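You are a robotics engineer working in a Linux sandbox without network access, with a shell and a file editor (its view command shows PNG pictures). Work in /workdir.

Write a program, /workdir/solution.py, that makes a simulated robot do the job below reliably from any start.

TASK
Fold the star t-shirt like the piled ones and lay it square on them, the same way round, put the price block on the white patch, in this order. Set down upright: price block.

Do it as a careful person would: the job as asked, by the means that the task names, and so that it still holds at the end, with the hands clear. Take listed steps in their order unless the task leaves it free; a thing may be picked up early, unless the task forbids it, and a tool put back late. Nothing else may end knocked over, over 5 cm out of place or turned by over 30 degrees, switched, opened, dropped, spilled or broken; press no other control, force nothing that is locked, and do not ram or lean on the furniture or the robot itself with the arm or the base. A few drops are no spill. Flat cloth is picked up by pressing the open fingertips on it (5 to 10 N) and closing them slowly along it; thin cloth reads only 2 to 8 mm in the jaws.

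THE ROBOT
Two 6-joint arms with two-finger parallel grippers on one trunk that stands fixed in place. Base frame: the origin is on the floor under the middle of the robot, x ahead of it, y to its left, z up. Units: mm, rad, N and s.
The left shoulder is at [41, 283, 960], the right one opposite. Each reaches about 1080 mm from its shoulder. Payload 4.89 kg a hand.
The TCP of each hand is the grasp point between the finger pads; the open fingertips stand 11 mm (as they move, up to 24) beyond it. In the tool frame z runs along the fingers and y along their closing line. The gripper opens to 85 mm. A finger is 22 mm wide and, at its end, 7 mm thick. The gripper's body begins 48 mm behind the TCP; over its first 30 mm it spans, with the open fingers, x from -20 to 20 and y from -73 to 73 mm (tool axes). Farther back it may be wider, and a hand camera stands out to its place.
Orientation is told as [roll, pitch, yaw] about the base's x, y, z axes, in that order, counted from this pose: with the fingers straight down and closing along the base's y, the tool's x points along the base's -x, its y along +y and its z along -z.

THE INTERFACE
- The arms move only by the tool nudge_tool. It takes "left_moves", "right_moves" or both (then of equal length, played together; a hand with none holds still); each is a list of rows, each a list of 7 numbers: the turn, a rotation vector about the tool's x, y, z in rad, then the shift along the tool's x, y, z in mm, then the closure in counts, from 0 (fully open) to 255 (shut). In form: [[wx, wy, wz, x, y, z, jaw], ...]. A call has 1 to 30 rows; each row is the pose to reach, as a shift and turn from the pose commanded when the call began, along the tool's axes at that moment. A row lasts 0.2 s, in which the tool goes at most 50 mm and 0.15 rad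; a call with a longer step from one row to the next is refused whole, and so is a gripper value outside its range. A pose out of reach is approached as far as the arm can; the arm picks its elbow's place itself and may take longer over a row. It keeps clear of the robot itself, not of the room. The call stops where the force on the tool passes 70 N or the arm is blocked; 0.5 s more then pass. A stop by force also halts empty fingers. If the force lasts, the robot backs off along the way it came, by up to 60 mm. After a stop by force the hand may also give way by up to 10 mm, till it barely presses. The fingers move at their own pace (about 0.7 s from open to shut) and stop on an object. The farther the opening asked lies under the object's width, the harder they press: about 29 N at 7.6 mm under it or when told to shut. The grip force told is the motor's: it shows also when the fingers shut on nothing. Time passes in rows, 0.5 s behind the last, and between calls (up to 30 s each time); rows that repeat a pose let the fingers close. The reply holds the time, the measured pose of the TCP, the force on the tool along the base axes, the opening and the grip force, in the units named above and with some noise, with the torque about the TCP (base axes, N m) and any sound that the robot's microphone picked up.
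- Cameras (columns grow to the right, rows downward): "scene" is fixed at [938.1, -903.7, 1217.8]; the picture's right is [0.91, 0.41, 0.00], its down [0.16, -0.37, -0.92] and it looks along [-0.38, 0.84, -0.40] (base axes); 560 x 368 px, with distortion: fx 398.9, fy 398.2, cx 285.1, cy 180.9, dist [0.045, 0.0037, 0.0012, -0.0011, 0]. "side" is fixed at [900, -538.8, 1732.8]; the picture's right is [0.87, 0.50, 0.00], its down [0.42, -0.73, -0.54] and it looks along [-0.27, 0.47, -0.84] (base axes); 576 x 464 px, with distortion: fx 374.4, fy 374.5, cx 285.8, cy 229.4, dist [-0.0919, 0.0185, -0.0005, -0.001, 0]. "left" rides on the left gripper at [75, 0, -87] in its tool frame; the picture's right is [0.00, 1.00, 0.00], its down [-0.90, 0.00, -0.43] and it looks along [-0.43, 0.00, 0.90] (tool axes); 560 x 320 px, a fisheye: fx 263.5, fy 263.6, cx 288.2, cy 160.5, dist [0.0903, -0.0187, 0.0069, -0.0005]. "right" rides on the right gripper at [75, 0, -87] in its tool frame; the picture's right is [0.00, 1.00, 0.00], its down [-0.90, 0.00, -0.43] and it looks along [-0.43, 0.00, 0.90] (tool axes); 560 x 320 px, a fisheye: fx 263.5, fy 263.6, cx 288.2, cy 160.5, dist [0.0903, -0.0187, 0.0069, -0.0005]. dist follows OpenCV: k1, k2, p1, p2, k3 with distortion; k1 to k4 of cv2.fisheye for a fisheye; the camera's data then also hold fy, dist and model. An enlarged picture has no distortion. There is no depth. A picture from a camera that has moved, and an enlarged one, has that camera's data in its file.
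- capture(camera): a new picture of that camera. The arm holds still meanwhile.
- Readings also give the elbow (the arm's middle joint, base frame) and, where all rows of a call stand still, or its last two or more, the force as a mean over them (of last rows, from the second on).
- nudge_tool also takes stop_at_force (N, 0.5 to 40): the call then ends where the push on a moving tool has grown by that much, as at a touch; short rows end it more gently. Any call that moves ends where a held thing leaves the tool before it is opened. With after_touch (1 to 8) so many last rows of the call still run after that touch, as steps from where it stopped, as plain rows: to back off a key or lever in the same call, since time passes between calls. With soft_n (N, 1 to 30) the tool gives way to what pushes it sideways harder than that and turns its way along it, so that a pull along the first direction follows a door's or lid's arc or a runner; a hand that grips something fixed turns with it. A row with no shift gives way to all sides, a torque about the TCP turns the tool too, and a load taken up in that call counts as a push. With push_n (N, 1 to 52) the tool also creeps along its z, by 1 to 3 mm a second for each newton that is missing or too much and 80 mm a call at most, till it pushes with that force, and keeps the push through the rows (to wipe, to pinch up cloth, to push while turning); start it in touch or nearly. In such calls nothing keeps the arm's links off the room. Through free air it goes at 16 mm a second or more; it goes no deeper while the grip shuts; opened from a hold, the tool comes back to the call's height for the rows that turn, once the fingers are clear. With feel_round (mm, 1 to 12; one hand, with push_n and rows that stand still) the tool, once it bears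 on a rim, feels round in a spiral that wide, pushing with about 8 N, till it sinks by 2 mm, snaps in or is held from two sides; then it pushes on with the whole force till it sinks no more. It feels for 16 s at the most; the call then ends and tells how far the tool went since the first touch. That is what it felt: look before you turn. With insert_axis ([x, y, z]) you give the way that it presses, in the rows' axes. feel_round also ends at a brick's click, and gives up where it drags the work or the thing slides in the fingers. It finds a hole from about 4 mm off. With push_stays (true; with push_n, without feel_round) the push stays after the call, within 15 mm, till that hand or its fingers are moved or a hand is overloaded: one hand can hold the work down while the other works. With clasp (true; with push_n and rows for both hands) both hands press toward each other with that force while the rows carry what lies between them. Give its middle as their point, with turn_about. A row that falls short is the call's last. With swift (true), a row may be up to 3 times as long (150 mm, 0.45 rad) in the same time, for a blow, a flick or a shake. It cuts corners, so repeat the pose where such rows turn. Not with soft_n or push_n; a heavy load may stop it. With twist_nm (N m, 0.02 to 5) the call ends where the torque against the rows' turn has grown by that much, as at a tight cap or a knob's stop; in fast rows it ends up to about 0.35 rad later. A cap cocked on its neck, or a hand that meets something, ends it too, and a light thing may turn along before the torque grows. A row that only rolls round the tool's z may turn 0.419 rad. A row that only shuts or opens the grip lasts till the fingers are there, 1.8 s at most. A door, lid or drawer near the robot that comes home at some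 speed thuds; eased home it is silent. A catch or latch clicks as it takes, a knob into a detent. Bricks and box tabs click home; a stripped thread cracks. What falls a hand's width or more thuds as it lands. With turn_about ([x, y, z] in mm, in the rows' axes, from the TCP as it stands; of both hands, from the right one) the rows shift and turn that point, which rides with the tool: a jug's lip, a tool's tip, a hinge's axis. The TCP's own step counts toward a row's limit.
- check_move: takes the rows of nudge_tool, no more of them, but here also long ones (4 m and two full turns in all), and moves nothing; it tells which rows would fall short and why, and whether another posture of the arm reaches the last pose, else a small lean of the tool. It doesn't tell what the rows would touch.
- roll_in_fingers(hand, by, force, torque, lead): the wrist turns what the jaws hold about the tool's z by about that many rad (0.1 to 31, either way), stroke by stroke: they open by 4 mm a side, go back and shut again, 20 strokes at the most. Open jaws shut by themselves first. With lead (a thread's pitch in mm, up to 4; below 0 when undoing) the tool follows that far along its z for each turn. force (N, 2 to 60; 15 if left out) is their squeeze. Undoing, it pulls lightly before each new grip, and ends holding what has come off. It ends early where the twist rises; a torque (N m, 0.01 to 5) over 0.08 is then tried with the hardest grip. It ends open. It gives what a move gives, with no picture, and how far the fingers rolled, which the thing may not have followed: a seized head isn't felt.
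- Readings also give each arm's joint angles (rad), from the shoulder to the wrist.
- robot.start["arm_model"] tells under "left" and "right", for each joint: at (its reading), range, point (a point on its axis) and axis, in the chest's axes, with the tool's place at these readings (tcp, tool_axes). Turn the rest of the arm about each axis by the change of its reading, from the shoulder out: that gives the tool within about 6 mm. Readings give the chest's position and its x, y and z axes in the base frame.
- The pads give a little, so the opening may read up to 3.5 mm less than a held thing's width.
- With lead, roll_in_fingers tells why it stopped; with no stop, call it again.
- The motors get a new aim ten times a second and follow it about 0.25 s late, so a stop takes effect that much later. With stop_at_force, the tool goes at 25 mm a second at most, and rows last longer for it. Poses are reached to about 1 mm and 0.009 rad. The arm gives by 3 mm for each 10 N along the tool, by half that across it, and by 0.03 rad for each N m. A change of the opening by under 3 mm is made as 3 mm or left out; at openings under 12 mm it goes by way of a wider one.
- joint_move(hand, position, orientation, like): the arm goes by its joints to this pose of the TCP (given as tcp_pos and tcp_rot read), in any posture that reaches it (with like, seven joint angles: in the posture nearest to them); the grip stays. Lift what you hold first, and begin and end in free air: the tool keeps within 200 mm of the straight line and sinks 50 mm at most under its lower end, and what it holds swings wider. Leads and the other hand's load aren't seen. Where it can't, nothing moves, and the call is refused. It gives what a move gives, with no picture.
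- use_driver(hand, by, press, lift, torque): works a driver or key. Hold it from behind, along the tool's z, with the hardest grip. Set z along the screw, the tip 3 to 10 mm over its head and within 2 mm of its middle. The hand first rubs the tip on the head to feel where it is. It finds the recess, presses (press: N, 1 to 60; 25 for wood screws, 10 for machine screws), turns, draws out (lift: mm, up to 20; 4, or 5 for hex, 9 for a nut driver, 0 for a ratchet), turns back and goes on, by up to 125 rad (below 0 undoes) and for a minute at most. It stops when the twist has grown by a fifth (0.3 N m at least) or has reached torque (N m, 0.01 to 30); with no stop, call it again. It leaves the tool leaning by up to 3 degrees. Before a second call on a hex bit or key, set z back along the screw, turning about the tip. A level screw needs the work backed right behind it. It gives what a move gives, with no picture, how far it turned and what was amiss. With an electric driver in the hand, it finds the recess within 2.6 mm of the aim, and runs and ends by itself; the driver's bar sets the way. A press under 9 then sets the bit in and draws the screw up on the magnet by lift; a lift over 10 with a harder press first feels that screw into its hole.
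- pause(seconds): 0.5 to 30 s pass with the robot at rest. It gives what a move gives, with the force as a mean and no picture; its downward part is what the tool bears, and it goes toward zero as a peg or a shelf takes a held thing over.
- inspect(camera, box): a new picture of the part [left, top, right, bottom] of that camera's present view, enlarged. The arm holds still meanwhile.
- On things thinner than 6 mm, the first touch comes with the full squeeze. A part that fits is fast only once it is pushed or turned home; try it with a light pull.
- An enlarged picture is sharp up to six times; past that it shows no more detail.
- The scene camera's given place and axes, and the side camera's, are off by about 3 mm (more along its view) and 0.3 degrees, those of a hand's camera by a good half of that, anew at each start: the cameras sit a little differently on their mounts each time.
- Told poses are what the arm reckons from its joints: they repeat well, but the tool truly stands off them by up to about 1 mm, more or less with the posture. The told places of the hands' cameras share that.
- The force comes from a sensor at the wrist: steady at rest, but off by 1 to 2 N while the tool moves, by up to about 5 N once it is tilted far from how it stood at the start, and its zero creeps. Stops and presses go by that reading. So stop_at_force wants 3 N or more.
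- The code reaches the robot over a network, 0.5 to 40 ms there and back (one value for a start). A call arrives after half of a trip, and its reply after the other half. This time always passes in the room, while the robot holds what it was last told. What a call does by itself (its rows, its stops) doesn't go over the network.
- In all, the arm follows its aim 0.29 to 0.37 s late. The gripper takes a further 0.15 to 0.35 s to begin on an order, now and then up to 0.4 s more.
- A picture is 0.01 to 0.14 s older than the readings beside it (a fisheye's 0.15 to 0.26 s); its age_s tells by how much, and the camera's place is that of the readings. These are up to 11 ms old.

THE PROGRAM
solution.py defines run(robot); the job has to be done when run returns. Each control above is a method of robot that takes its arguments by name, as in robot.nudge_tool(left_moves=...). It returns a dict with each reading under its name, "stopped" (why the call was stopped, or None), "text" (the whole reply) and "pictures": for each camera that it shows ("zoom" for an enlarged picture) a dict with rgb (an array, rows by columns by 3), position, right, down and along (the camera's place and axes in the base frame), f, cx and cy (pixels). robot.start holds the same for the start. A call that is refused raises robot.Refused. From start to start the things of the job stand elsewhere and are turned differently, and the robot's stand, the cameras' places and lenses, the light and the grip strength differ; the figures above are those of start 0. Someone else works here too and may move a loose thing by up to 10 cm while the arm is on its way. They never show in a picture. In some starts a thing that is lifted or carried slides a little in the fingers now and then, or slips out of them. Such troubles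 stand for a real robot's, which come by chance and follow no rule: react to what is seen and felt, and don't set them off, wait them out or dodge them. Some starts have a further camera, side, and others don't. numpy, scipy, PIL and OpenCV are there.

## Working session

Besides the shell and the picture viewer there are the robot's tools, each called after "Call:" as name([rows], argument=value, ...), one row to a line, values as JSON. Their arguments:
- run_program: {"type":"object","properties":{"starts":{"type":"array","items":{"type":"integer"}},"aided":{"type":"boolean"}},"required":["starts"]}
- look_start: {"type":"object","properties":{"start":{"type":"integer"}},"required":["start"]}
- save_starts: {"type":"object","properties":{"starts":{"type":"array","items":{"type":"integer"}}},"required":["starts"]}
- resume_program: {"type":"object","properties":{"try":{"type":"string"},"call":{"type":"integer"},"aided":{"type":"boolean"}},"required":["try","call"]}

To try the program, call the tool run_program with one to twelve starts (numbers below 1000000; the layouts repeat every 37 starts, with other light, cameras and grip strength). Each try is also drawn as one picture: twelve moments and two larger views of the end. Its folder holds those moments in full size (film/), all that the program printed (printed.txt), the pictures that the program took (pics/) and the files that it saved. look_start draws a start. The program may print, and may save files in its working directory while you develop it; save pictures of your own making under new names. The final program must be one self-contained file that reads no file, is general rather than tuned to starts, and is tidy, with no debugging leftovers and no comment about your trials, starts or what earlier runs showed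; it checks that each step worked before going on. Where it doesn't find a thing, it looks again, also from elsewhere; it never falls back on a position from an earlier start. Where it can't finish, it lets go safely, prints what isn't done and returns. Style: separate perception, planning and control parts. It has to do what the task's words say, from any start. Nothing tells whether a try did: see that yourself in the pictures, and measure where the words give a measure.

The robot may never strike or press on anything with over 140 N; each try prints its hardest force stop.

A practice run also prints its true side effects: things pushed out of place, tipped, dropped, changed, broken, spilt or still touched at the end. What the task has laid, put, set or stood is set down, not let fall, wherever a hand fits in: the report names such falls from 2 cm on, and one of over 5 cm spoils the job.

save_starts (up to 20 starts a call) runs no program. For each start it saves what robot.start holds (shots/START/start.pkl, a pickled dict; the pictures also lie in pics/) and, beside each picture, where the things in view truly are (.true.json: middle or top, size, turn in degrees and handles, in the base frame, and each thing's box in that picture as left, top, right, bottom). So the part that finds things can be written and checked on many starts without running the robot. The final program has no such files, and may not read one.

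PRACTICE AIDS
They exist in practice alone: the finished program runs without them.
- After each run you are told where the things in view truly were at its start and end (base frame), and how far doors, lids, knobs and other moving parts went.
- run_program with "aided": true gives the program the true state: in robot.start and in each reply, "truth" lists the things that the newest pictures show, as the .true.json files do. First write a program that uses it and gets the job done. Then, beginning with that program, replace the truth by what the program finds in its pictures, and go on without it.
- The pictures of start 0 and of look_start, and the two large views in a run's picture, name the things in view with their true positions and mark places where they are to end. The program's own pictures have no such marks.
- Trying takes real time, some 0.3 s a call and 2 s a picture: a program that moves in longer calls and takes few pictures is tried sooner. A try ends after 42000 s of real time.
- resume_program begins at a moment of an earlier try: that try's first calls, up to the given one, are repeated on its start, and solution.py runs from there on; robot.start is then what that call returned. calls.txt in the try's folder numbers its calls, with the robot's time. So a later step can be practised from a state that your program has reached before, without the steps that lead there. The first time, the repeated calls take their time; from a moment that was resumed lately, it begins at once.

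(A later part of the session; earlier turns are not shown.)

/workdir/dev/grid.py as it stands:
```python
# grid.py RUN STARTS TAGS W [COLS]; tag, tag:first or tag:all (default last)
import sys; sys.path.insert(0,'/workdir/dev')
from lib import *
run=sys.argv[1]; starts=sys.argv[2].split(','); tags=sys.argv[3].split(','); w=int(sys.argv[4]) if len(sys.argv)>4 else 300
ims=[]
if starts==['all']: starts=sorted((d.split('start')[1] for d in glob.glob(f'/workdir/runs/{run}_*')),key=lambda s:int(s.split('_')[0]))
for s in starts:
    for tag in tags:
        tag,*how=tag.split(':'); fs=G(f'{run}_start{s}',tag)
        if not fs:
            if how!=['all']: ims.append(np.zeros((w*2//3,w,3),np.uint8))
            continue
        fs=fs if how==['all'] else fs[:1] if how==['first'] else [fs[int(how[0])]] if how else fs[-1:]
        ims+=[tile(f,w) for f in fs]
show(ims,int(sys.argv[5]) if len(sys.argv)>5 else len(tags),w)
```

```bash
cd /workdir; cut -c1-220 runs/032_start3627/printed.txt | tail -60; ls runs/032_start3627 | head -80; cat dev/z_dev.py
```

```text
The shirt is taken up anew: a move ended early: stopped in row 5 (left hand): the held thing left the tool; the commanded pose is now the measured one
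RuntimeError('cap')
                                                                            ^^^^^^^^^^^^^^^^^^^^^^^^^
RuntimeError: cap

calls.txt
d
film
film.png
log.txt
pics
printed.txt
solution.py


# ---- development hooks ----
import time, pickle, os, traceback, builtins
_log=open('log.txt','w',buffering=1); _T0=time.time(); _N=[0]; _J=[None]
def LOG(*a): _log.write(' '.join(str(np.round(x,1).tolist() if isinstance(x,np.ndarray) else round(float(x),2) if isinstance(x,float) else x) for x in a)+'\n')
def print(*a): LOG('!!',*a); builtins.print(*[str(x)[:150] for x in a])
def START(): return int(os.getcwd().split('start')[-1].split('_')[0])
def SAVE(tag,**kw):
    os.makedirs('d',exist_ok=True); _N[0]+=1
    def pack(x):
        if isinstance(x,dict): return {k:(cv2.imencode('.png',v)[1].tobytes() if k=='rgb' else pack(v)) for k,v in x.items()}
        if isinstance(x,(list,tuple)): return [pack(v) for v in x]
        if isinstance(x,Frame): return {'origin':x.origin,'angle':x.angle}
        return x
    pickle.dump(pack(kw),open(f'd/{_N[0]:03d}_{tag}.pkl','wb'))
def STAR(rig): return next((t for t in rig.state.get('truth') or [] if 'star' in t['name']),None)
def _wrap(owner,name,after=None,before=None):
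    f=owner[name] if isinstance(owner,dict) else getattr(owner,name)
    def g(*a,**k):
        if before: before(*a,**k)
        r=f(*a,**k)
        if after:
            try: after(r,*a,**k)
            except Exception: LOG('hook',name,traceback.format_exc()[-200:])
        return r
    owner.__setitem__(name,g) if isinstance(owner,dict) else setattr(owner,name,g)
def _trace(s,rig,control,**k):
    if control=='nudge_tool':
        hs=[h for h in HANDS if h+'_moves' in k]
        LOG(f"   t={s['t']} r={time.time()-_T0:.0f} n={len(k[hs[0]+'_moves'])}",*[f"{h[0]}:{np.round(s[h+'_tcp_pos']).astype(int).tolist()} F{s[h+'_wrist_force']} gap {s[h+'_finger_gap']}" for h in hs],(s['stopped'] or '')[:90],s['text'][max(0,s['text'].find('short')-100):][:250] if 'short' in s.get('text','') else '')
    if control=='check_move' and 'short' in s['text']: LOG('   check',s['text'][:160])
    if control=='inspect': rig.ZOOM=s['pictures']['zoom']
    if control=='capture': rig.WHOLE=s['pictures'][k['camera']]; rig.TRUTH=s.get('truth')
_wrap(Rig,'_call',_trace)
_STAGE=['']
def _stage(n):
    def b(job,*a,**k): _STAGE[0]=n; _J[0]=job; LOG('==',n)
    _wrap(Job,n,before=b)
for _n in 'survey make_room slide_board put_down return_tub pick_up take_corners lay_askew lay_flat double_up lay_on_pile smooth place_block withdraw'.split(): _stage(_n)
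def _looked(view,job,hand,frame,ur,vr,z=0.0,step=1.5,swing=0.0):
    rig=job.rig; T=job.site.table; SAVE(_STAGE[0],pic=rig.ZOOM,frame=frame,ur=ur,vr=vr,z=z,step=step,truth=rig.TRUTH,T=T)
    t=STAR(rig)
    if t and _STAGE[0] in('lay_flat','double_up','lay_on_pile'): LOG('   truth',np.round(T.local(np.array(t['own_corners']+[t['neck']]))).astype(int).tolist(),t['lies_open'],'top',t['top_z']-740)
_wrap(Job,'look',_looked)
def _fr(F): return None if F is None else (np.round(F.origin).astype(int).tolist(),round(float(np.degrees(F.angle)),1))
def _sought(r,job,what,*a): LOG('seek',what,_fr(r) if isinstance(r,Frame) else [_fr(x) if isinstance(x,Frame) else np.round(x).tolist() if np.size(x)<3 else '' for x in r] if isinstance(r,tuple) else r if isinstance(r,float) else '')
_wrap(Job,'seek',_sought)
_wrap(Rig,'feel_height',lambda r,*a:LOG('height',r))
_G=globals()
_wrap(_G,'find_board',lambda r,pics:(SAVE('board',pics=pics),LOG('board',r and (_fr(r[0]),round(r[1])))))
def _tip(r,pics,top,floor,slant):
    if len(pics)==3 or r is None:
        rig=_J[0].rig; t=STAR(rig); SAVE('hang',pics=pics,top=top,truth=t,tip=r)
        if r is None: return LOG('TIP none')
        if t: oc=np.array(t['own_corners']); i=int(np.linalg.norm(oc-r,axis=1).argmin()); LOG('TIP',i,r-oc[i],round(dist(top,r)),(top[2]-oc[:,2]))
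        else: LOG('TIP ?',round(dist(top,r)))
_wrap(_G,'lowest_tip',_tip)
_wrap(Silhouette,'fit',lambda r,*a:LOG('fit',float(r[1]),_fr(r[0])))
_wrap(_G,'waist_pinches',lambda r,T,S,rim:LOG('flat hem',rim[np.abs(rim[:,1])<60,0].min(),[S.local(p.point) for p in r.values()]))
_wrap(_G,'find_doubled',lambda r,rim:LOG('half waist',r and np.array(r),'top',rim[np.abs(rim[:,1])<100,0].max(),'end',rim[np.abs(rim[:,1]+112)<11,0].max(),'b',rim[:,1].min(),rim[:,1].max()))
_wrap(_G,'star_share',lambda r,s:LOG('flat star',float(r)))
_wrap(Rig,'pinch',lambda r,rig,ps:LOG('pinch',r,{h:round(float(p.tilt),2) for h,p in ps.items()}))
_wrap(Rig,'first_clear',lambda r,rig,c:LOG('tilts',{h:round(float(np.arccos(-w[-1][1][2,2])),2) for h,w in r.items()}))
def _misfit(r,view,site):
    rig=_J[0].rig; P=site.pile; S=find_star(view,P.angle); rim=Silhouette(view).rim_in(P); t=STAR(rig)
    LOG('PILED',float(r),'star',S and site.pile_shirt.local(S.point(-161,0))+[161,0],S and float(np.degrees(S.angle-P.angle)),'rim',rim.min(0),rim.max(0))
    if t:
        LOG('PILED truth',np.round(P.local(np.array(t['corners']))).astype(int).tolist(),t.get('size'),'top',t['top_z']-P.origin[2],'neck',P.local(t['neck']),'own',np.round(P.local(np.array(t['own_corners']))).astype(int).tolist(),'pile',[(np.round(P.local(x['centre'])).tolist(),round(x['yaw']+90-np.degrees(P.angle))) for x in rig.state['truth'] if 'folded' in x['name']])
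    SAVE('piled',pic=rig.ZOOM,frame=P,ur=(-140,140),vr=(-140,140),z=25,step=1.5,truth=t,T=site.table)
    box=[P.point(a,b,c) for a in(-125,125) for b in(-105,105) for c in(-45,45)]
    SNAP('end',box)
    if SIDES:
        for tag,d in(('near',0),('right',1.35)):
            rot=tool_frame(P.angle+d,0.75); cam=P.point(0,0,160)-330*heading(P.angle+d)
            try: rig.move({'right':[(cam-rot@CAMERA_IN_TOOL,rot,85)]},rest=1); SAVE(tag,pic=rig.enlarge('right',box))
            except Trouble as e: LOG('side view',e)
SIDES=False
_wrap(_G,'misfit',_misfit)
def SNAP(tag,pts,cam='scene'):
    robot=_J[0].rig.robot; v=robot.capture(camera=cam)['pictures'][cam]; px=project(v,pts); size=np.array(v['rgb'].shape[1::-1])
    low=np.clip(px.min(0)-10,0,size-30); high=np.clip(px.max(0)+10,low+30,size)
    SAVE(tag,pic=robot.inspect(camera=cam,box=[int(x) for x in(*low,*high)])['pictures']['zoom'])
_run=run
def run(robot):
    try:
        if 'EXPERIMENT' in _G: EXPERIMENT()
        _run(robot)
    except Exception: print(traceback.format_exc()[-140:]); LOG(traceback.format_exc())
```

```bash
cd /workdir; cat dev/f2_see.py; cat dev/x1.py; cat dev/build.sh
```

```text
# --------------------------------------------------------------------------
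# Perception
# --------------------------------------------------------------------------

BLUE, DEEP_BLUE = 0.15, 0.22


def project(pic, points):
    """Pixels (column, row) of points in a hand camera's picture, fisheye or enlarged."""
    d = np.asarray(points, float) - pic["position"]
    x, y, z = d @ pic["right"], d @ pic["down"], d @ pic["along"]
    if pic.get("model") == "fisheye":
        r = np.hypot(x, y) + 1e-9
        t = np.minimum(np.arctan2(r, z), 1.5)
        scale = t * np.polyval([*pic["dist"][::-1], 1], t**2) / r
    else:
        scale = 1 / np.maximum(z, 1e-3)
    pixels = np.stack([pic["cx"] + pic["f"] * x * scale, pic["cy"] + pic.get("fy", pic["f"]) * y * scale], -1)
    return np.clip(pixels, -1e4, 1e4)


def ray(pic, pixel):
    """The direction through a pixel of a fisheye picture."""
    lens = np.array([[pic["f"], 0, pic["cx"]], [0, pic["fy"], pic["cy"]], [0, 0, 1]])
    x, y = cv2.fisheye.undistortPoints(np.array([[pixel]], float), lens, np.array(pic["dist"], float)).ravel()
    return unit(np.array([x, y, 1]) @ [pic["right"], pic["down"], pic["along"]])


def triangulate(pics, directions):
    """Where rays from the pictures' cameras meet, or None if they pass each other."""
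    across = [np.eye(3) - np.outer(d, d) for d in directions]
    point = np.linalg.solve(sum(across), sum(m @ pic["position"] for m, pic in zip(across, pics)))
    miss = max(np.linalg.norm(m @ (point - pic["position"])) for m, pic in zip(across, pics))
    return point if miss < 15 else None


def blueness(rgb):
    rgb = cv2.GaussianBlur(rgb.astype(np.float32), (0, 0), 1.0)
    return (rgb[..., 2] - rgb[..., 0]) / (rgb[..., 2] + rgb[..., 0] + 20)


def largest(mask, structure=None):
    """The largest connected part of a mask."""
    labels, count = ndimage.label(mask, structure)
    return labels == np.bincount(labels.ravel())[1:].argmax() + 1 if count else mask


def resample(line, step=3.0):
    """Evenly spaced points along a line of complex points."""
    run = np.r_[0, np.cumsum(np.abs(np.diff(line)))]
    at = np.arange(0, run[-1], step)
    return np.interp(at, run, line.real) + 1j * np.interp(at, run, line.imag)


def outline(first, last):
    """A stretch of the shirt's outline between two corners; those on its right side count below zero."""
    half = np.array([complex(*p) for p in HALF_OUTLINE])
    return resample(np.r_[half[:0:-1].conj(), half][HEM + first:HEM + last + 1])


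class TopView:
    """A picture redrawn to scale at the height z of a frame; rows run along its u, columns along its v."""

    def __init__(self, pic, frame, u_range, v_range, z=0.0, step=1.5):
        self.frame, self.step = frame, step
        self.u, self.v = np.meshgrid(np.arange(*u_range, step), np.arange(*v_range, step), indexing="ij")
        self.points = frame.point(self.u[..., None], self.v[..., None])
        pixels = project(pic, self.points + z * UP).astype(np.float32)
        self.rgb = cv2.remap(pic["rgb"], pixels[..., 0], pixels[..., 1], cv2.INTER_LINEAR)
        self.seen = ((pixels >= 0) & (pixels <= np.array(pic["rgb"].shape[1::-1]) - 1)).all(-1)

    def sample(self, image, points):
        """An image's values at complex points (u + iv)."""
        cells = [(points.real - self.u[0, 0]) / self.step, (points.imag - self.v[0, 0]) / self.step]
        return ndimage.map_coordinates(image, cells, order=1, mode="nearest")


class Silhouette:
    """The largest stretch of blue cloth in a top view, or in a part of it."""

    def __init__(self, view, within=True):
        blue = ndimage.binary_opening((blueness(view.rgb) > BLUE) & within, iterations=2)
        self.view, self.mask = view, ndimage.binary_fill_holes(largest(blue))
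        self.area = self.mask.sum() * view.step**2
        inner, outer = (ndimage.distance_transform_edt(m) for m in (self.mask, ~self.mask))
        self.depth = ndimage.gaussian_filter(inner - outer, 0.8) * view.step

    def middle(self):
        return self.view.points[self.mask].mean(0)

    def rim(self):
        """The boundary as complex points (u + iv), anticlockwise."""
        if self.area < 2000:
            raise Trouble("no shirt is in view")
        cells = cv2.findContours(self.mask.astype(np.uint8), cv2.RETR_EXTERNAL, cv2.CHAIN_APPROX_NONE)[0][0][:, 0]
        rim = ndimage.gaussian_filter1d((self.view.u + 1j * self.view.v)[cells[:, 1], cells[:, 0]], 1.5, mode="wrap")
        return resample(rim if np.sum((rim.conj() * np.roll(rim, -1)).imag) > 0 else rim[::-1])

    def rim_in(self, frame):
        rim = self.rim()[:, None]
        return frame.local(self.view.frame.point(rim.real, rim.imag))

    def fit(self, shape, about):
        """The frame near the bearing about in which a stretch of outline lies best on the rim, and the share that does."""
        rim, middle = self.rim(), shape.mean()
        stretches = rim[(np.arange(len(rim))[:, None] + np.arange(len(shape))) % len(rim)]
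        centres = stretches.mean(1)

        def gaps(x):
            return self.view.sample(self.depth, x[0] + 1j * x[1] + np.exp(1j * x[2]) * (shape - middle))

        guesses = np.stack([centres.real, centres.imag, np.angle(stretches @ (shape - middle).conj())])
        cost = np.minimum(np.abs(gaps(guesses[..., None])), 15).mean(1)
        swing = np.abs(wrap(self.view.frame.angle + guesses[2] - about))
        cost[swing > max(0.5, swing.min())] = np.inf
        lows = np.flatnonzero(np.isfinite(cost) & (cost == ndimage.minimum_filter1d(cost, 9, mode="wrap")))
        best = min((optimize.least_squares(gaps, guesses[:, i], loss="cauchy", f_scale=2.5, x_scale=[1, 1, 0.01])
                    for i in lows[np.argsort(cost[lows])[:5]]), key=lambda fit: fit.cost)
        u, v, angle = best.x
        origin = u + 1j * v - np.exp(1j * angle) * middle
        return self.view.frame.at(origin.real, origin.imag, angle), np.mean(np.abs(best.fun) < 5)


def find_star(view, about):
    """The shirt's frame as told by the star on its chest, near the bearing about, or None."""
    tint, cells = blueness(view.rgb), view.u + 1j * view.v
    printed = np.clip((DEEP_BLUE - tint) / 0.14, 0, 1)
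    on_cloth = ndimage.uniform_filter(printed, int(130 / view.step)) < 0.55
    core = np.where(on_cloth, ndimage.gaussian_filter(tint, 6 / view.step), 1)
    yellow = np.clip(core.min() + 0.2 - tint, 0, None) * (np.abs(cells - cells.flat[core.argmin()]) < 25)
    if core.min() > 0 or not yellow.any():
        return None
    middle = np.average(cells, weights=yellow)
    weight = printed * (np.abs(cells - middle) < STAR_RADIUS - 9)
    five_points = np.sum(weight * (cells - middle)**5) / np.sum(weight * np.abs(cells - middle)**5)
    if abs(five_points) < 0.45:
        return None
    angle = about + wrap(view.frame.angle + np.angle(five_points) / 5 - about, 0.4 * np.pi)
    return view.frame.at(middle.real, middle.imag, angle - view.frame.angle).at(STAR_DEPTH, 0)


def star_share(silhouette):
    """How much of the star shows on the cloth. Where it reaches the rim, it is a bay in the silhouette."""
    view = silhouette.view
    printed = (blueness(view.rgb) < 0.1) * view.step**2 / STAR_AREA
    bridged = ndimage.distance_transform_edt(ndimage.binary_fill_holes(silhouette.depth > -14)) * view.step - 14
    with_bays = printed[bridged > 10].sum()
    return with_bays if with_bays > 0.4 else printed[silhouette.depth > 10].sum()


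def lowest_tip(pics, top, floor, slant, step=4.0):
    """The lowest tip of the shirt that hangs from top, carved from level pictures, or None.

    A tip counts as lower by slant for each mm that it is nearer to the last camera."""
    across = np.arange(-180, 181, step)
    heights = np.arange(floor, top[2] - 120, step)
    grid = np.stack(np.meshgrid(top[0] + across, top[1] + across, heights, indexing="ij"), -1)
    cells = np.arange(grid.size // 3)
    for pic in pics:
        blue = blueness(pic["rgb"]) > DEEP_BLUE
        openings = cv2.GaussianBlur(pic["rgb"], (0, 0), 1.0).max(-1) < 35
        cloth = ndimage.binary_dilation(blue, iterations=30, mask=blue | openings)
        swaying = ndimage.maximum_filter1d(cloth, 9, axis=1)
        pixels = project(pic, grid.reshape(-1, 3)[cells])
        cells = cells[ndimage.map_coordinates(swaying, pixels.T[::-1], order=0)]
    solid = np.zeros(grid.shape[:3], bool)
    solid.flat[cells] = True
    body = largest(solid, np.ones((3, 3, 3)))
    if body.sum() * step**3 < 2e4:
        return None
    points = grid[body]
    score = points[:, 2] + slant * points @ heading(bearing(top - pics[-1]["position"]))
    near = np.linalg.norm(points - points[score.argmin()], axis=1) < 50
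    tip = np.average(points[near], 0, np.exp((score.min() - score[near]) / 2))
    return at_height(tip, points[np.linalg.norm(points - tip, axis=1) < 14, 2].min())


def against_ring(depth):
    inside, ring = depth > 0, (depth <= 0) & (depth > -9)
    return inside / inside.sum() - ring / ring.sum()


def along_outline(depth):
    line = np.exp(-(depth / 2.5)**2)
    return line / line.sum()


def find_rectangle(view, size, layers, least, rounding=0.0, within=True):
    """The frame of the rectangle that fits a top view best, or None if its score is under least.

    A layer is an image with a function that weighs its cells by their depth in the rectangle."""
    reach = int((np.hypot(*size) / 2 + 10) / view.step)
    span = np.arange(-reach, reach + 1) * view.step

    def scores(angle):
        cells = (span[:, None] + 1j * span) * np.exp(-1j * angle)
        a, b = np.abs(cells.real) - size[0] / 2 + rounding, np.abs(cells.imag) - size[1] / 2 + rounding
        depth = rounding - np.hypot(np.maximum(a, 0), np.maximum(b, 0)) - np.minimum(np.maximum(a, b), 0)
        total = sum(cv2.filter2D(image.astype(np.float32), -1, weigh(depth), borderType=cv2.BORDER_REPLICATE)
                    for image, weigh in layers)
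        return total * (view.seen & within)

    angle = 0.0
    for turns in np.linspace(-np.pi / 2, np.pi / 2, 40), np.linspace(-0.06, 0.06, 9):
        angle = max(angle + turns, key=lambda a: scores(a).max())
    score = scores(angle)
    best = score.argmax()
    return view.frame.at(view.u.flat[best], view.v.flat[best], angle) if score.max() > least else None


def find_patch(view):
    """The white patch's frame, or None."""
    white = np.log(view.rgb.min(-1) + 20.0) - np.abs(blueness(view.rgb))
    white[~view.seen] = np.median(white)
    return find_rectangle(view, PATCH_SIZE, [(white, against_ring)], 0.5)


def find_tub(view):
    """The frame of the tub, which is paler than the wood and whose rim shows as a thin white line, or None."""
    white, tint = np.log(view.rgb.min(-1) + 20.0), blueness(view.rgb)
    thin = np.minimum((white - ndimage.grey_opening(white, int(11 / view.step) | 1)) / 0.1, 1)
    pale = np.clip((tint - np.percentile(tint[view.seen], 25)) / 0.06, 0, 1)
    seen = ndimage.binary_erosion(view.seen, iterations=4)
    return find_rectangle(view, TUB_SIZE, [(thin * seen, along_outline), (pale * seen, against_ring)], 0.6, 18)


def find_block(view):
    """The frame of the price block, whose top is redder than what is around it and sharply edged, or None."""
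    light = np.log(cv2.GaussianBlur(view.rgb.astype(np.float32), (0, 0), 1.0 / view.step) + 10)
    warmth = light[..., 0] - light[..., 2]
    wood = np.median(warmth[warmth >= min(0.1, warmth.max())])
    on_board = ndimage.binary_fill_holes((warmth < 0.5 * wood) & view.seen)
    lit = light[..., 0] > ndimage.maximum_filter(light[..., 0], int(30 / view.step)) - 0.7
    redder = np.clip((warmth - wood * np.where(on_board, 0.2, 1)) / 0.12, 0, 1) * lit
    slope = np.linalg.norm(np.gradient(light, view.step, axis=(0, 1)), axis=0).max(-1)
    free = view.seen & ~ndimage.binary_fill_holes(blueness(view.rgb) > BLUE)
    layers = [(redder, against_ring), (np.minimum(slope / 0.03, 1), along_outline)]
    return find_rectangle(view, BLOCK_SIZE, layers, 1.3, 2, ndimage.binary_erosion(free, iterations=int(20 / view.step)))


def find_edge(view):
    """The frame whose v axis is the last long straight edge as u grows, where the table begins, or None."""
    change = ndimage.gaussian_filter(np.log(view.rgb + 10.0), (3 / view.step, 6 / view.step, 0), order=(1, 0, 0))
    inside = ndimage.binary_erosion(view.seen, iterations=8, border_value=1)
    sharpness = np.linalg.norm(change, axis=-1) / view.step * inside
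    middle, slopes = view.v[0].mean(), np.arange(-0.2, 0.2, 0.005)
    scores = np.array([np.percentile(view.sample(sharpness, view.u + slope * (view.v - middle) + 1j * view.v), 30, 1)
                       for slope in slopes])
    best = scores.max(0)
    peaks = np.flatnonzero((best == ndimage.maximum_filter1d(best, 21)) & (best > max(0.02, 0.5 * best.max())))
    if not peaks.size:
        return None
    return view.frame.at(view.u[peaks[-1], 0], middle, -np.arctan(slopes[scores[:, peaks[-1]].argmax()]))


def find_board(pics):
    """From two high pictures: the frame that points from the white patch to the star on the pile, and how
    much higher that star lies. None if they don't show both."""
    directions = []
    for pic in pics:
        blue = blueness(pic["rgb"]) > BLUE
        print_on_cloth = largest(ndimage.binary_fill_holes(blue) & ~blue)
        if print_on_cloth.sum() < 50:
            return None
        directions.append(ray(pic, ndimage.center_of_mass(print_on_cloth)[::-1]))
    star = triangulate(pics, directions)
    if star is None:
        return None
    patches = [find_patch(TopView(pic, Frame(star - 40 * UP, 0), (-190, 190), (-190, 190), step=2.0)) for pic in pics]
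    if None in patches:
        return None
    patch = triangulate(pics, [unit(p.origin - pic["position"]) for p, pic in zip(patches, pics)])
    if patch is None or not 10 < star[2] - patch[2] < 70 or not 80 < dist(star, patch) < 170:
        return None
    return Frame(patch, bearing(star - patch)), star[2] - patch[2]


def find_pile(view):
    """The pile's frame and size, and the frame of its top shirt, or None."""
    shirt = find_star(view, view.frame.angle)
    if shirt is None:
        return None
    rim = Silhouette(view).rim_in(shirt)
    return shirt.at(*(rim.max(0) + rim.min(0)) / 2), np.ptp(rim, axis=0), shirt


def find_doubled(rim):
    """From the doubled shirt's rim in its own frame: u of the waist fold and of the open end, both on its right side.

    None if it is not evenly doubled."""
    edge = rim[(rim[:, 0] < -185) & (np.abs(rim[:, 1]) < 110)]
    if len(edge) < 50 or rim[np.abs(rim[:, 1]) < 100, 0].max() > 12:
        return None
    slope, waist = np.polyfit(edge[:, 1], edge[:, 0], 1)
    if abs(slope) > 0.15 or abs(waist + SHIRT_LENGTH / 2) > 25:
        return None
    return waist + slope * SIDE_FOLD, rim[np.abs(rim[:, 1] + 112) < 11, 0].max(initial=-SHIRT_LENGTH)


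def misfit(view, site):
    """By how much the top shirt is larger than the pile, sticks out past it or lies off the place of the one below."""
    shirt = find_star(view, site.pile.angle)
    if shirt is None:
        return np.inf
    rim = Silhouette(view).rim_in(site.pile)
    oversize, overhang = np.ptp(rim, axis=0) - site.pile_size, np.abs(rim) - site.pile_size / 2
    offsets = [site.pile_shirt.local(shirt.point(u, 0)) - [u, 0] for u in (0, -site.pile_size[0])]
    return max(oversize.max(), overhang.max(), np.abs(offsets).max())

def EXPERIMENT():
    global PASSES, LAYS
    PASSES, LAYS = 6, 1
    mode={0:'H1',11:'H1',17:'H1',23:'H2',33:'H2'}.get(START()%37)
    once=[True]
    def first():
        r=once[0]; once[0]=False; return r
    def cap_before(rig,control,**k):
        if rig.state['t']>{'pick_up':260,'lay_on_pile':330}.get(_STAGE[0],400): raise RuntimeError('cap')
    _wrap(Rig,'_call',before=cap_before)
    if mode:
        def drop(job,hand):
            if (mode=='H1' or hand=='left') and first(): job.rig.move({OTHER[hand]:[(None,None,60)]},rest=5)
        _wrap(Job,'take_lowest',before=drop)
#!/bin/bash
cd /workdir/dev; cat "$@" > ../solution.py; python3 -m py_compile ../solution.py && echo built
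```

```bash
cd /workdir; awk '/== lay_on_pile/{f=1} f' runs/032_start3627/log.txt | cut -c1-200 | head -70; python3 dev/grid.py 032 3627 lay_on_pile:all 400 4
```

```text
== lay_on_pile
   t=172.2 r=2857 n=7 l:[700, 308, 978] F[0.4, 0.5, -1.0] gap 84.8 r:[828, -205, 1144] F[-0.2, -0.1, 0.4] gap 84.8  
   truth [[331, 369], [28, 392], [64, 435], [351, 459], [176, 367]] 0.47 top 37.0
seek the pile [([888, -200, 788], 17.1), [218.0, 182.0], ([1000, -164, 788], 17.1)]
   t=174.6 r=2861 n=8 l:[784, 129, 1166] F[0.8, 1.0, -0.9] gap 84.8 r:[704, -350, 981] F[0.3, 0.3, 0.6] gap 84.8  
   truth [[331, 369], [28, 392], [64, 435], [351, 459], [176, 367]] 0.47 top 37.0
seek the star [([878, 21, 741], -92.0), '']
half waist [-223.5, -19.2] top -5.47 end -19.24 b -170.36 211.31
   t=177.8 r=2865 n=12 l:[799, 294, 927] F[0.6, -0.2, 1.1] gap 34.4  
   t=181.2 r=2868 n=10 l:[797, 239, 834] F[1.1, -0.8, 2.3] gap 34.4 r:[789, 53, 836] F[0.4, -0.5, 0.3] gap 42.4  
   t=184.2 r=2950 n=3 l:[797, 239, 768] F[0.4, -0.3, 12.3] gap 34.4 r:[790, 53, 765] F[-0.8, -0.6, 3.6] gap 42.4  
   t=186.6 r=3053 n=9 l:[796, 241, 769] F[-0.6, 0.1, 8.2] gap 3.6 r:[788, 53, 767] F[1.5, 1.0, 6.7] gap 5.6  
   t=189.0 r=3147 n=5 l:[796, 242, 790] F[0.8, -1.6, 1.7] gap 3.6 r:[788, 53, 788] F[0.5, 0.7, 0.5] gap 3.2  
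pinch True {'left': 0.6, 'right': 0.0}
   t=192.0 r=3192 n=9 l:[798, 259, 917] F[0.5, -0.8, 2.7] gap 40.4 r:[785, 51, 919] F[0.2, 0.4, 0.1] gap 40.4  
   t=195.6 r=3196 n=14 l:[784, 129, 1167] F[0.0, 0.3, -0.5] gap 85.2 r:[705, -351, 980] F[0.4, -0.1, 0.5] gap 85.2  
   truth [[321, 365], [42, 385], [64, 433], [348, 457], [163, 363]] 0.46 top 38.0
seek the star [([865, 17, 741], -92.5), '']
half waist [-226.8, -32.8] top -5.29 end -32.78 b -156.8 214.11
   t=198.8 r=3201 n=12 l:[790, 294, 930] F[0.7, -0.1, 1.9] gap 34.0  
   t=202.2 r=3204 n=10 l:[787, 240, 836] F[0.8, -0.6, 2.2] gap 34.0 r:[779, 71, 834] F[0.4, 0.0, 0.2] gap 42.0  
   t=203.4 r=3227 n=3 l:[790, 244, 782] F[-2.4, -0.4, 35.7] gap 34.0 r:[778, 70, 766] F[-0.2, -1.1, 5.0] gap 42.0  
   t=205.8 r=3317 n=9 l:[788, 251, 790] F[1.2, -7.2, 18.0] gap 0.0 r:[777, 70, 768] F[-0.2, -0.7, 7.3] gap 7.6  
   t=208.3 r=3416 n=5 l:[787, 254, 808] F[1.8, -0.5, 2.0] gap 0.0 r:[776, 70, 787] F[0.2, -0.1, 0.3] gap 7.2  
pinch False {'left': 0.6, 'right': 0.0}
   t=211.4 r=3466 n=9 l:[788, 278, 934] F[0.9, -1.2, 2.3] gap 40.0 r:[773, 69, 918] F[-0.1, -0.5, 0.7] gap 40.4  
   t=214.9 r=3469 n=14 l:[783, 155, 1171] F[0.2, 0.8, 0.4] gap 85.2 r:[706, -350, 979] F[0.4, 0.5, 0.5] gap 85.2  
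   truth [[312, 359], [63, 389], [58, 428], [348, 456], [152, 358]] 0.46 top 39.0
seek the star [([854, 9, 741], -93.6), '']
half waist [-225.5, -52.6] top -7.18 end -52.57 b -147.71 214.89
   t=218.0 r=3474 n=12 l:[783, 296, 922] F[1.3, -0.5, 1.8] gap 34.0  
   t=220.7 r=3477 n=10 l:[778, 236, 833] F[0.8, -0.4, 2.9] gap 34.0 r:[768, 80, 831] F[0.4, 0.4, 0.5] gap 42.0  
   t=221.9 r=3500 n=3 l:[783, 238, 786] F[-2.9, 3.6, 48.3] gap 34.0 r:[767, 80, 766] F[-1.3, 0.4, 6.6] gap 42.0  
   t=224.3 r=3588 n=9 l:[781, 250, 797] F[1.0, -8.1, 22.9] gap 0.0 r:[767, 79, 768] F[0.3, -0.4, 7.8] gap 7.6  
   t=225.9 r=3646 n=5 l:[780, 252, 811] F[1.4, -0.7, 2.4] gap 0.0 r:[766, 78, 788] F[0.4, -0.1, 0.3] gap 7.2  
pinch False {'left': 0.6, 'right': 0.0}
   t=229.0 r=3710 n=9 l:[783, 280, 936] F[0.9, -0.7, 2.5] gap 40.0 r:[763, 77, 919] F[0.0, -0.2, 0.5] gap 40.4  
   t=232.4 r=3714 n=14 l:[786, 161, 1169] F[0.7, -0.4, -0.1] gap 85.2 r:[703, -351, 980] F[0.4, -0.3, 0.2] gap 84.8  
   truth [[301, 356], [61, 388], [54, 420], [345, 455], [141, 351]] 0.46 top 44.0
seek the star [([840, 1, 741], -92.8), '']
half waist [-223.5, -57.3] top -7.52 end -57.27 b -141.23 219.7
   t=235.6 r=3718 n=12 l:[766, 288, 920] F[1.4, -0.2, 2.7] gap 33.6  
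   t=239.0 r=3721 n=10 l:[761, 224, 832] F[1.4, -0.6, 2.9] gap 33.6 r:[754, 70, 832] F[0.3, 0.1, 0.0] gap 42.4  
   t=240.2 r=3735 n=3 l:[760, 219, 768] F[-1.4, -2.1, 17.6] gap 34.4 r:[754, 70, 765] F[-0.6, -0.2, 6.0] gap 42.8  
   t=242.6 r=3789 n=9 l:[760, 222, 768] F[0.5, -2.1, 11.2] gap 5.6 r:[753, 70, 767] F[1.3, 1.4, 8.0] gap 7.6  
   t=244.2 r=3819 n=5 l:[760, 222, 790] F[0.8, -2.2, 2.5] gap 5.2 r:[752, 70, 787] F[0.7, 1.9, 0.2] gap 7.6  
pinch True {'left': 0.6, 'right': 0.0}
tilts {'left': 0.61, 'right': 0.5}
   t=247.4 r=3926 n=12 l:[871, 217, 1140] F[0.5, -4.9, 2.5] gap 4.8 r:[855, 57, 1140] F[0.1, 4.5, 0.6] gap 7.6  
tilts {'left': 0.64, 'right': 0.3}
   t=253.6 r=4081 n=25 l:[806, -278, 1164] F[3.9, 0.3, -0.9] gap 4.8 r:[950, -258, 1170] F[-3.4, -0.4, 1.8] gap 7.2  
   t=255.0 r=4121 n=11 l:[781, -190, 1079] F[1.0, -0.2, -0.7] gap 0.0 r:[938, -205, 1080] F[-0.2, -0.2, 0.9] gap 7.2 stopped in row 5 (left hand): the held thing left the tool; the commanded pose is n
!! The shirt is taken up anew: a move ended early: stopped in row 5 (left hand): the held thing left the tool; the commanded pose is now the measured one.
== put_down
   t=259.1 r=4208 n=9 l:[768, -182, 1202] F[1.0, -0.3, -0.3] gap 60.0  
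   t=263.5 r=4311 n=19 l:[700, 310, 982] F[1.1, 0.9, 0.5] gap 83.2 r:[852, -40, 1370] F[-2.0, 2.3, 1.2] gap 7.2  
   t=268.1 r=4430 n=20 r:[867, 69, 806] F[0.6, 0.0, 2.5] gap 7.2  
   t=271.5 r=4504 n=9 r:[862, 65, 932] F[-0.9, 0.2, 0.5] gap 60.0  
== slide_board
   t=275.3 r=4512 n=16 l:[700, 310, 982] F[1.2, 1.2, -0.4] gap 83.2 r:[851, -48, 807] F[0.0, 0.3, -0.5] gap 0.0  
   t=277.9 r=4567 n=1 r:[851, -48, 766] F[0.3, 0.1, 0.8] gap 0.0 stopped in row 1 (right hand): the force on the tool changed by as much as was asked; the  
   t=284.2 r=4600 n=4 r:[888, -180, 766] F[0.2, 1.7, 0.0] gap 0.0  
   t=285.0 r=4601 n=1 r:[884, -166, 768] F[0.1, -0.1, 0.2] gap 0.0  
   t=287.4 r=4603 n=9 r:[883, -159, 903] F[-0.3, -0.1, -0.2] gap 0.0  
   t=290.4 r=4604 n=12 l:[700, 310, 982] F[0.3, 0.3, 0.1] gap 83.2 r:[766, -350, 971] F[0.3, -0.2, 0.3] gap 84.8  
seek the white patch ([719, -312, 749], -1.6)
== pick_up
!! RuntimeError('cap')
                                                                            ^^^^^^^^^^^^^^^^^^^^^^^^^
RuntimeError: cap
```

View /workdir/tmp/s.jpg

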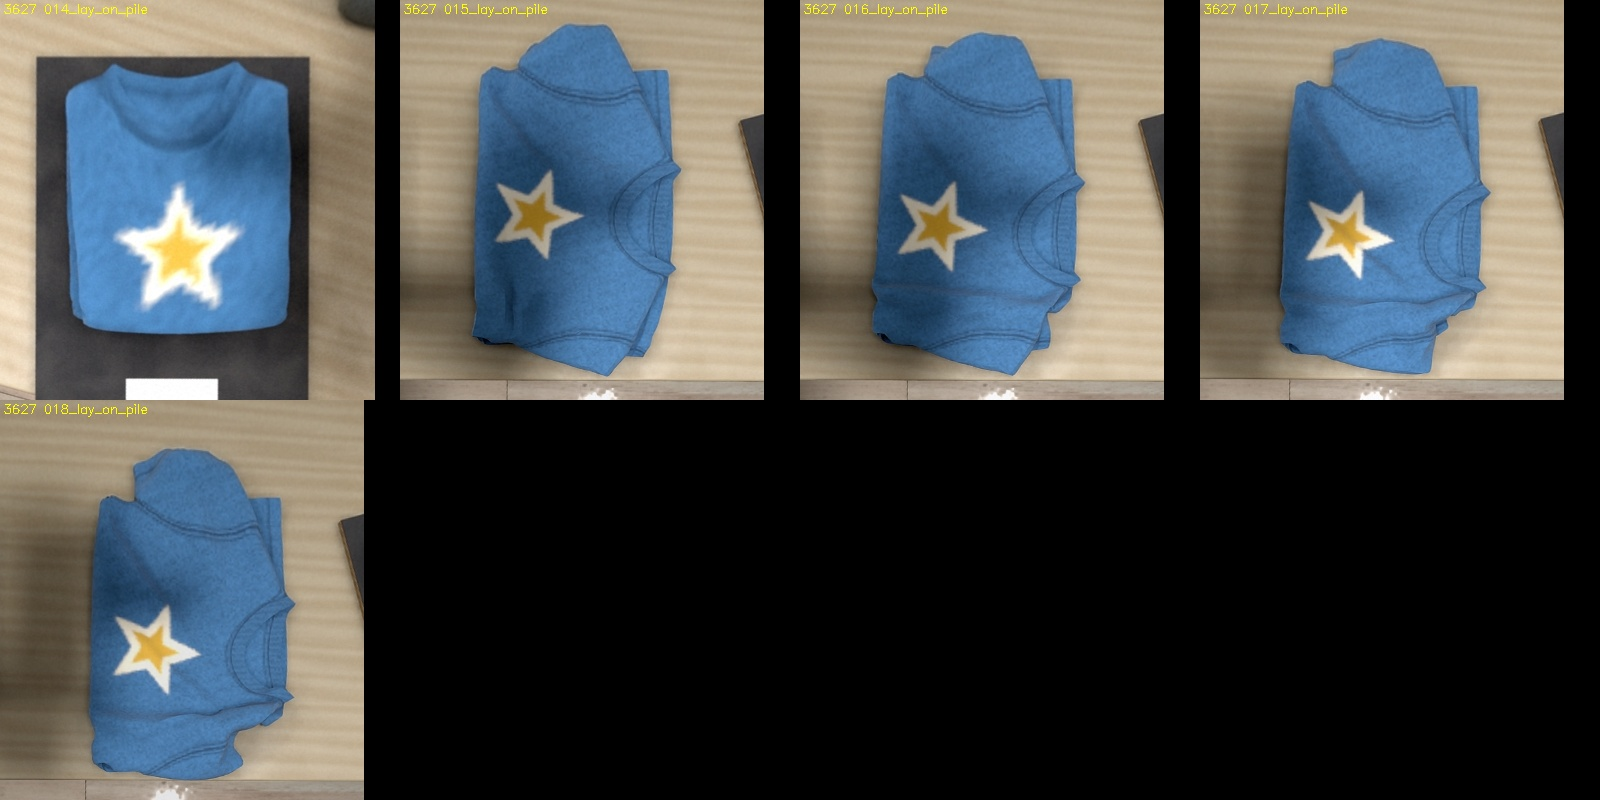

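```bash
cd /workdir; for r in runs/02[4-8]_start* runs/032_start*; do awk -v r=$r '/== lay_on_pile/{f=1;s=""} /^== /&&!/lay_on_pile/{if(f)print r,s; f=0} f&&/^pinch/{ n=split(prev,a,"gap "); split(a[2],b," "); split(a[3],c," "); n=split(pp,a,"gap "); split(a[2],d," "); split(a[3],e," "); s=s" | "$2" "$4" L"d[1]">"b[1]" R"e[1]">"c[1]} f&&/left the tool|slipped/{s=s" SLIP"} {pp=prev; prev=$0}' $r/log.txt; grep -h "^PILED [0-9i]" $r/log.txt | cut -c1-90; done | cut -c6-150 | paste -sd' ' | sed 's/ 0\([23][0-9]_\)/\n0\1/g' | cut -c1-200
```

```text
025_start3481  | True 0.3, L2.0>2.0 R4.5>3.9  8.51 star [-4.7, 4.0] -0.96 rim [-113.5, -96.5] [113.0, 100.0]
025_start3482  | True 0.3, L4.3>3.9 R4.3>4.3
025_start3483  | True 0.3, L3.1>2.9 R6.0>4.8  7.74 star [1.4, 1.7] -0.77 rim [-109.0, -96.5] [115.1, 97.0]
025_start3485  | True 0.3, L5.2>2.1 R4.4>4.4  14.32 star [0.8, -1.3] -2.27 rim [-112.0, -96.5] [118.6, 105.8]
025_start3491  | True 0.3, L2.0>2.0 R4.0>3.6  14.46 star [0.9, -8.1] -2.08 rim [-109.0, -99.5] [120.1, 103.0]
025_start3496  | True 0.3, L6.1>3.2 R2.5>2.5 | True 0.3, L4.4>4.0 R2.9>2.5 | True 0.3, L7.6>7.2 R2.9>2.5 | True 0.3, L6.5>6.5 R2.9>2.5
025_start3498  | True 0.3, L6.8>3.6 R6.4>6.0  11.44 star [-5.9, -2.9] 1.63 rim [-110.5, -102.4] [105.8, 101.5]
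025_start3502  | True 0.3, L4.5>4.5 R4.5>4.5  20.61 star [5.2, -3.9] -5.98 rim [-110.5, -98.0] [123.6, 98.5]
025_start3506  | True 0.3, L2.7>2.7 R6.5>6.1  17.49 star [-9.1, -5.2] 2.04 rim [-118.0, -98.9] [102.3, 107.5]
025_start3507  | True 0.3, L4.5>3.8 R3.8>3.8  21.29 star [-17.0, 4.3] 0.75 rim [-112.0, -111.5] [119.4, 104.5]
025_start3512  | True 0.3, L4.8>2.8 R6.0>5.5  9.62 star [-7.0, -5.4] 0.16 rim [-116.5, -97.9] [95.5, 91.0]
025_start3513  | True 0.3, L3.2>3.2 R4.4>4.4  18.25 star [4.7, 2.5] -2.49 rim [-107.5, -95.0] [118.6, 107.5]
026_start3515 
026_start3517  | True 0.3, L2.0>2.0 R4.8>4.8  19.18 star [-2.6, -3.4] -5.61 rim [-107.5, -96.5] [115.0, 100.0]
026_start3521  | True 0.3, L3.6>3.2 R3.6>3.6  16.29 star [4.4, -11.4] -1.74 rim [-116.2, -100.9] [120.8, 98.5]
026_start3524 
026_start3524  | True 0.3, L6.0>4.0 R4.8>4.5  13.72 star [-7.7, -6.7] 1.35 rim [-116.5, -99.5] [105.1, 103.0]
026_start3525  | True 0.3, L4.0>4.0 R4.3>3.6  14.46 star [-12.3, -5.8] 2.31 rim [-119.5, -96.5] [100.4, 104.5]
026_start3527  | True 0.3, L4.0>3.6 R4.8>4.8  10.14 star [-4.9, 1.4] -3.74 rim [-109.0, -99.5] [112.3, 98.5]  11.64 star [-4.7, 3.9] -2.78 rim [-109.0, -101.0] [109.9, 100.0]
026_start3533  | True 0.3, L4.3>3.9 R5.5>5.5  13.4 star [3.8, -1.4] -3.85 rim [-118.0, -104.0] [113.0, 89.5]  19.7 star [1.8, -3.0] -5.97 rim [-121.0, -107.0] [109.6, 89.8]
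026_start3535  | True 0.3, L4.0>4.0 R2.9>2.9 | True 0.3, L6.4>4.8 R4.4>4.4  15.14 star [-5.1, 5.6] -3.75 rim [-109.0, -105.2] [106.3, 95.5]  15.43 star [-5.6, 6.2] -3.72 rim [-109.0, -105.5] [104.3, 9
026_start3538 
026_start3564  | True 0.3, L5.6>2.6 R4.3>4.3  18.75 star [-18.5, 2.5] -2.93 rim [-110.5, -105.4] [113.0, 100.0]  20.2 star [-20.0, 6.1] -2.89 rim [-112.0, -105.5] [110.0, 101.5]
027_start3592  | True 0.3, L3.6>3.6 R4.1>4.1  17.75 star [-0.7, -8.5] 1.14 rim [-107.5, -101.0] [110.9, 107.3]  16.36 star [-2.5, -4.8] 1.84 rim [-107.5, -104.0] [103.7, 106.0]  14.9 star [-6.0, 0.7] 
027_start3596  | True 0.3, L3.2>2.8 R4.4>4.0  5.05 star [-0.1, 1.2] -0.83 rim [-110.5, -90.5] [112.8, 93.9]  9.25 star [-0.6, 3.5] 0.24 rim [-113.2, -92.0] [107.4, 98.5]  9.25 star [-1.4, 4.6] 0.01 ri
027_start3599  | True 0.3, L4.0>4.0 R4.8>4.0  37.09 star [-30.9, 4.3] 11.76 rim [-120.9, -110.0] [114.0, 112.0]  32.58 star [-30.0, 6.7] 9.25 rim [-119.5, -114.4] [110.0, 110.4]  32.17 star [-30.3, 7.
027_start3604  | True 0.3, L4.1>4.1 R4.4>4.1  12.63 star [-6.1, -1.2] 0.23 rim [-122.5, -96.5] [106.2, 95.5]  15.62 star [-6.5, 4.7] 1.79 rim [-125.5, -96.5] [101.3, 98.5]  15.33 star [-7.0, 3.4] 1.36
027_start3611  | True 0.3, L2.7>2.7 R5.3>4.8  28.34 star [4.5, -3.1] -9.01 rim [-114.9, -103.9] [109.2, 101.5]  14.82 star [3.0, -1.3] -4.63 rim [-116.5, -104.0] [103.1, 104.2]  16.54 star [3.2, 0.2] 
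027_start3624  | True 0.3, L3.8>3.8 R4.5>4.5
032_start3626  | True 0.5, L6.3>3.6 R5.3>5.0  26.22 star [-0.2, -0.4] 3.16 rim [-134.5, -89.0] [98.4, 88.0]
032_start3627  | True 0.6, L3.6>3.6 R5.6>3.2 | False 0.6, L0.0>0.0 R7.6>7.2 | False 0.6, L0.0>0.0 R7.6>7.2 | True 0.6, L5.6>5.2 R7.6>7.6 SLIP SLI
032_start3628  | True 0.45, L2.4>2.0 R7.2>4.0  9.97 star [1.9, -5.1] 0.37 rim [-109.9, -96.5] [115.4, 89.5]
032_start3629  | True 0.6, L4.5>4.5 R5.6>4.5  9.79 star [1.3, -0.6] 0.4 rim [-112.0, -98.0] [106.5, 89.4]
032_start3635  | True 0.6, L4.3>4.3 R5.1>3.5  18.01 star [-5.4, 4.4] 2.03 rim [-116.5, -95.0] [108.5, 104.5]
032_start3637  | True 0.3, L6.0>3.1 R6.0>5.2  9.53 star [-2.9, -1.0] 3.75 rim [-115.0, -89.0] [107.0, 98.3]
032_start3640  | True 0.6, L6.3>3.1 R4.8>4.8  9.63 star [-4.2, 3.9] 0.45 rim [-115.0, -90.3] [106.6, 98.5]
032_start3643  | True 0.3, L3.2>2.8 R5.6>5.2  18.78 star [-5.6, 6.0] 4.55 rim [-112.0, -92.0] [106.7, 88.0]
032_start3646  | True 0.6, L3.2>2.4 R5.6>5.6  10.13 star [-2.4, 0.5] -1.09 rim [-112.0, -93.5] [116.7, 97.0]
032_start3647  | True 0.6, L4.0>4.0 R4.7>4.7  15.02 star [-7.1, 3.2] 4.2 rim [-110.5, -92.0] [111.5, 88.0]
032_start3659  | True 0.3, L1.9>1.9 R4.6>4.6  22.82 star [-0.7, 2.0] 3.48 rim [-131.5, -87.1] [104.5, 85.0]
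```

```bash
cd /workdir; for r in runs/032_start*; do echo $r $(grep -h "seek the table's edge\|seek the white patch" $r/log.txt | sed 's/seek the white patch//; s/seek the table.s edge/E/' | tr -d ' '); done; grep -A8 "== slide_board" runs/032_start3647/log.txt | cut -c1-130; head -c 1500 runs/032_start3647/calls.txt; ls runs/032_start3647/pics | head -30; ls runs/032_start3647/film
```

```text
runs/032_start3626 E([601,141,742],0.7) ([652,-203,750],-0.4) ([652,-204,750],0.2)
runs/032_start3627 E([702,14,741],0.4) ([750,-327,749],0.9) ([726,-240,749],15.4) ([719,-312,749],-1.6)
runs/032_start3628 E([600,153,741],0.8) ([653,-196,749],-2.3) ([653,-196,749],-2.9)
runs/032_start3629 E([600,66,740],0.3) ([656,-277,748],2.0) ([652,-224,748],3.5) ([650,-274,748],1.2) ([651,-274,748],1.7)
runs/032_start3635 E([502,22,740],-0.1) ([558,-322,748],-1.8) ([559,-322,748],-2.4)
runs/032_start3637 E([498,175,741],1.4) ([563,-170,749],-0.3) ([564,-169,749],0.3)
runs/032_start3640 E([698,55,741],0.5) ([760,-287,749],2.8) ([761,-149,749],-0.3) ([752,-267,749],-4.4) ([752,-267,749],-5.0)
runs/032_start3643 E([550,233,741],1.0) ([605,-117,749],-3.9) ([604,-116,749],-3.3)
runs/032_start3646 E([648,60,740],0.7) ([707,-279,748],3.0) ([695,-196,748],7.9) ([684,-259,748],-4.5) ([683,-260,748],-3.9)
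runs/032_start3647 E([650,13,741],0.2) ([710,-328,749],1.1) ([685,-238,749],14.3) ([678,-309,749],-2.7) ([678,-309,749],-2.4)
runs/032_start3649 E([499,172,741],1.1) ([558,-174,749],-1.2)
runs/032_start3659 E([549,162,741],0.7) ([604,-183,749],-1.3) ([604,-182,749],-1.9)
== slide_board
   t=151.8 r=2970 n=18 l:[649, 308, 978] F[0.0, -0.1, -0.5] gap 85.3 r:[870, -477, 804] F[0.1, -0.2, 0.0] gap 0.0  
   t=154.2 r=2973 n=1 r:[870, -477, 766] F[0.0, 0.1, 0.8] gap 0.0 stopped in row 1 (right hand): the force on the tool changed by 
   t=160.8 r=2987 n=5 r:[866, -331, 766] F[-0.5, -1.6, 0.5] gap 0.0  
   t=161.6 r=2989 n=1 r:[867, -346, 769] F[-0.1, 0.8, 0.1] gap 0.0  
   t=164.0 r=2992 n=9 r:[866, -353, 903] F[0.1, 0.1, -0.3] gap 0.0  
   t=167.4 r=2995 n=14 l:[649, 308, 978] F[0.9, 0.0, -0.2] gap 85.3 r:[743, -204, 946] F[0.6, -0.5, 0.3] gap 85.3  
seek the white patch ([685, -238, 749], 14.3)
== lay_on_pile
--
== slide_board
   t=229.7 r=4094 n=13 l:[649, 308, 978] F[0.1, 0.0, 0.4] gap 85.3 r:[813, -49, 804] F[-0.4, -0.1, -0.5] gap 0.0  
   t=232.2 r=4096 n=1 r:[813, -49, 766] F[0.0, 0.2, 0.4] gap 0.0 stopped in row 1 (right hand): the force on the tool changed by a
   t=238.5 r=4183 n=4 r:[848, -182, 766] F[-1.0, 2.3, -0.4] gap 0.0  
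   t=239.3 r=4185 n=1 r:[844, -168, 769] F[-0.1, -0.1, -0.4] gap 0.0  
   t=241.7 r=4188 n=9 r:[842, -161, 903] F[-0.3, 0.3, -0.8] gap 0.0  
   t=244.7 r=4191 n=12 l:[649, 308, 978] F[0.3, -0.2, 0.1] gap 85.3 r:[724, -350, 971] F[0.6, -0.1, -0.2] gap 85.0  
seek the white patch ([678, -309, 749], -2.7)
== return_tub
1 2.4 s nudge_tool
2 2.4 s capture
3 2.4 s capture
4 5.8 s nudge_tool
5 7.7 s nudge_tool
6 8.7 s nudge_tool
7 8.7 s check_move
8 12.1 s nudge_tool
9 12.1 s capture
10 12.1 s inspect
11 12.2 s check_move
12 15.6 s nudge_tool
13 15.6 s capture
14 15.6 s inspect
15 15.8 s check_move
16 18.2 s nudge_tool
17 18.2 s capture
18 18.2 s inspect
19 18.2 s check_move
20 20.0 s nudge_tool
21 20.1 s capture
22 20.1 s inspect
23 20.3 s check_move
24 22.4 s nudge_tool
25 22.5 s capture
26 22.5 s inspect
27 25.6 s nudge_tool
28 27.7 s nudge_tool
29 29.1 s nudge_tool
30 31.3 s nudge_tool
31 31.3 s check_move
32 34.1 s nudge_tool
33 34.1 s check_move
34 36.5 s nudge_tool
35 36.5 s capture
36 36.5 s inspect
37 37.0 s check_move
38 39.2 s nudge_tool
39 39.2 s capture
40 39.2 s inspect
41 42.8 s nudge_tool
42 47.4 s nudge_tool
43 52.0 s nudge_tool
44 52.0 s capture
45 54.4 s nudge_tool
46 54.4 s capture
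47 56.4 s nudge_tool
48 56.4 s capture
49 58.5 s nudge_tool
50 60.5 s nudge_tool
51 62.1 s nudge_tool
52 64.3 s nudge_tool
53 66.9 s nudge_tool
54 71.5 s nudge_tool
55 71.5 s capture
56 73.9 s nudge_tool
57 74.0 s capture
58 75.9 s nudge_tool
59 75.9 s capture
60 78.1 s nudge_tool
61 83.9 s nudge_tool
62 86.8 s nudge_tool
63 90.4 s nudge_tool
64 90.4 s check_move
65 93.4 s nudge_tool
66 93.4 s check_move
67 96.2 s nudge_tool
68 96.2 s capture
69 96.2 s inspect
70 96.3 s check_move
71 98.3 s nudge_tool
72 99.5 s nudge_tool
73 106.8 s nudge_tool
74 108.4 s nudge_tool
75 112.3 s nudge_tool
76 115.9 s000_left.json
000_left.png
000_right.json
000_right.png
000_scene.json
000_scene.png
000_side.json
000_side.png
002_left.json
002_left.png
003_right.json
003_right.png
011_left.json
011_left.png
012_zoom.json
012_zoom.png
015_left.json
015_left.png
016_zoom.json
016_zoom.png
020_right.json
020_right.png
021_zoom.json
021_zoom.png
024_right.json
024_right.png
025_zoom.json
025_zoom.png
028_left.json
028_left.png
00_0s.png
01_18s.png
02_37s.png
03_59s.png
04_78s.png
05_96s.png
06_122s.png
07_152s.png
08_180s.png
09_221s.png
10_252s.png
11_288s.png
```

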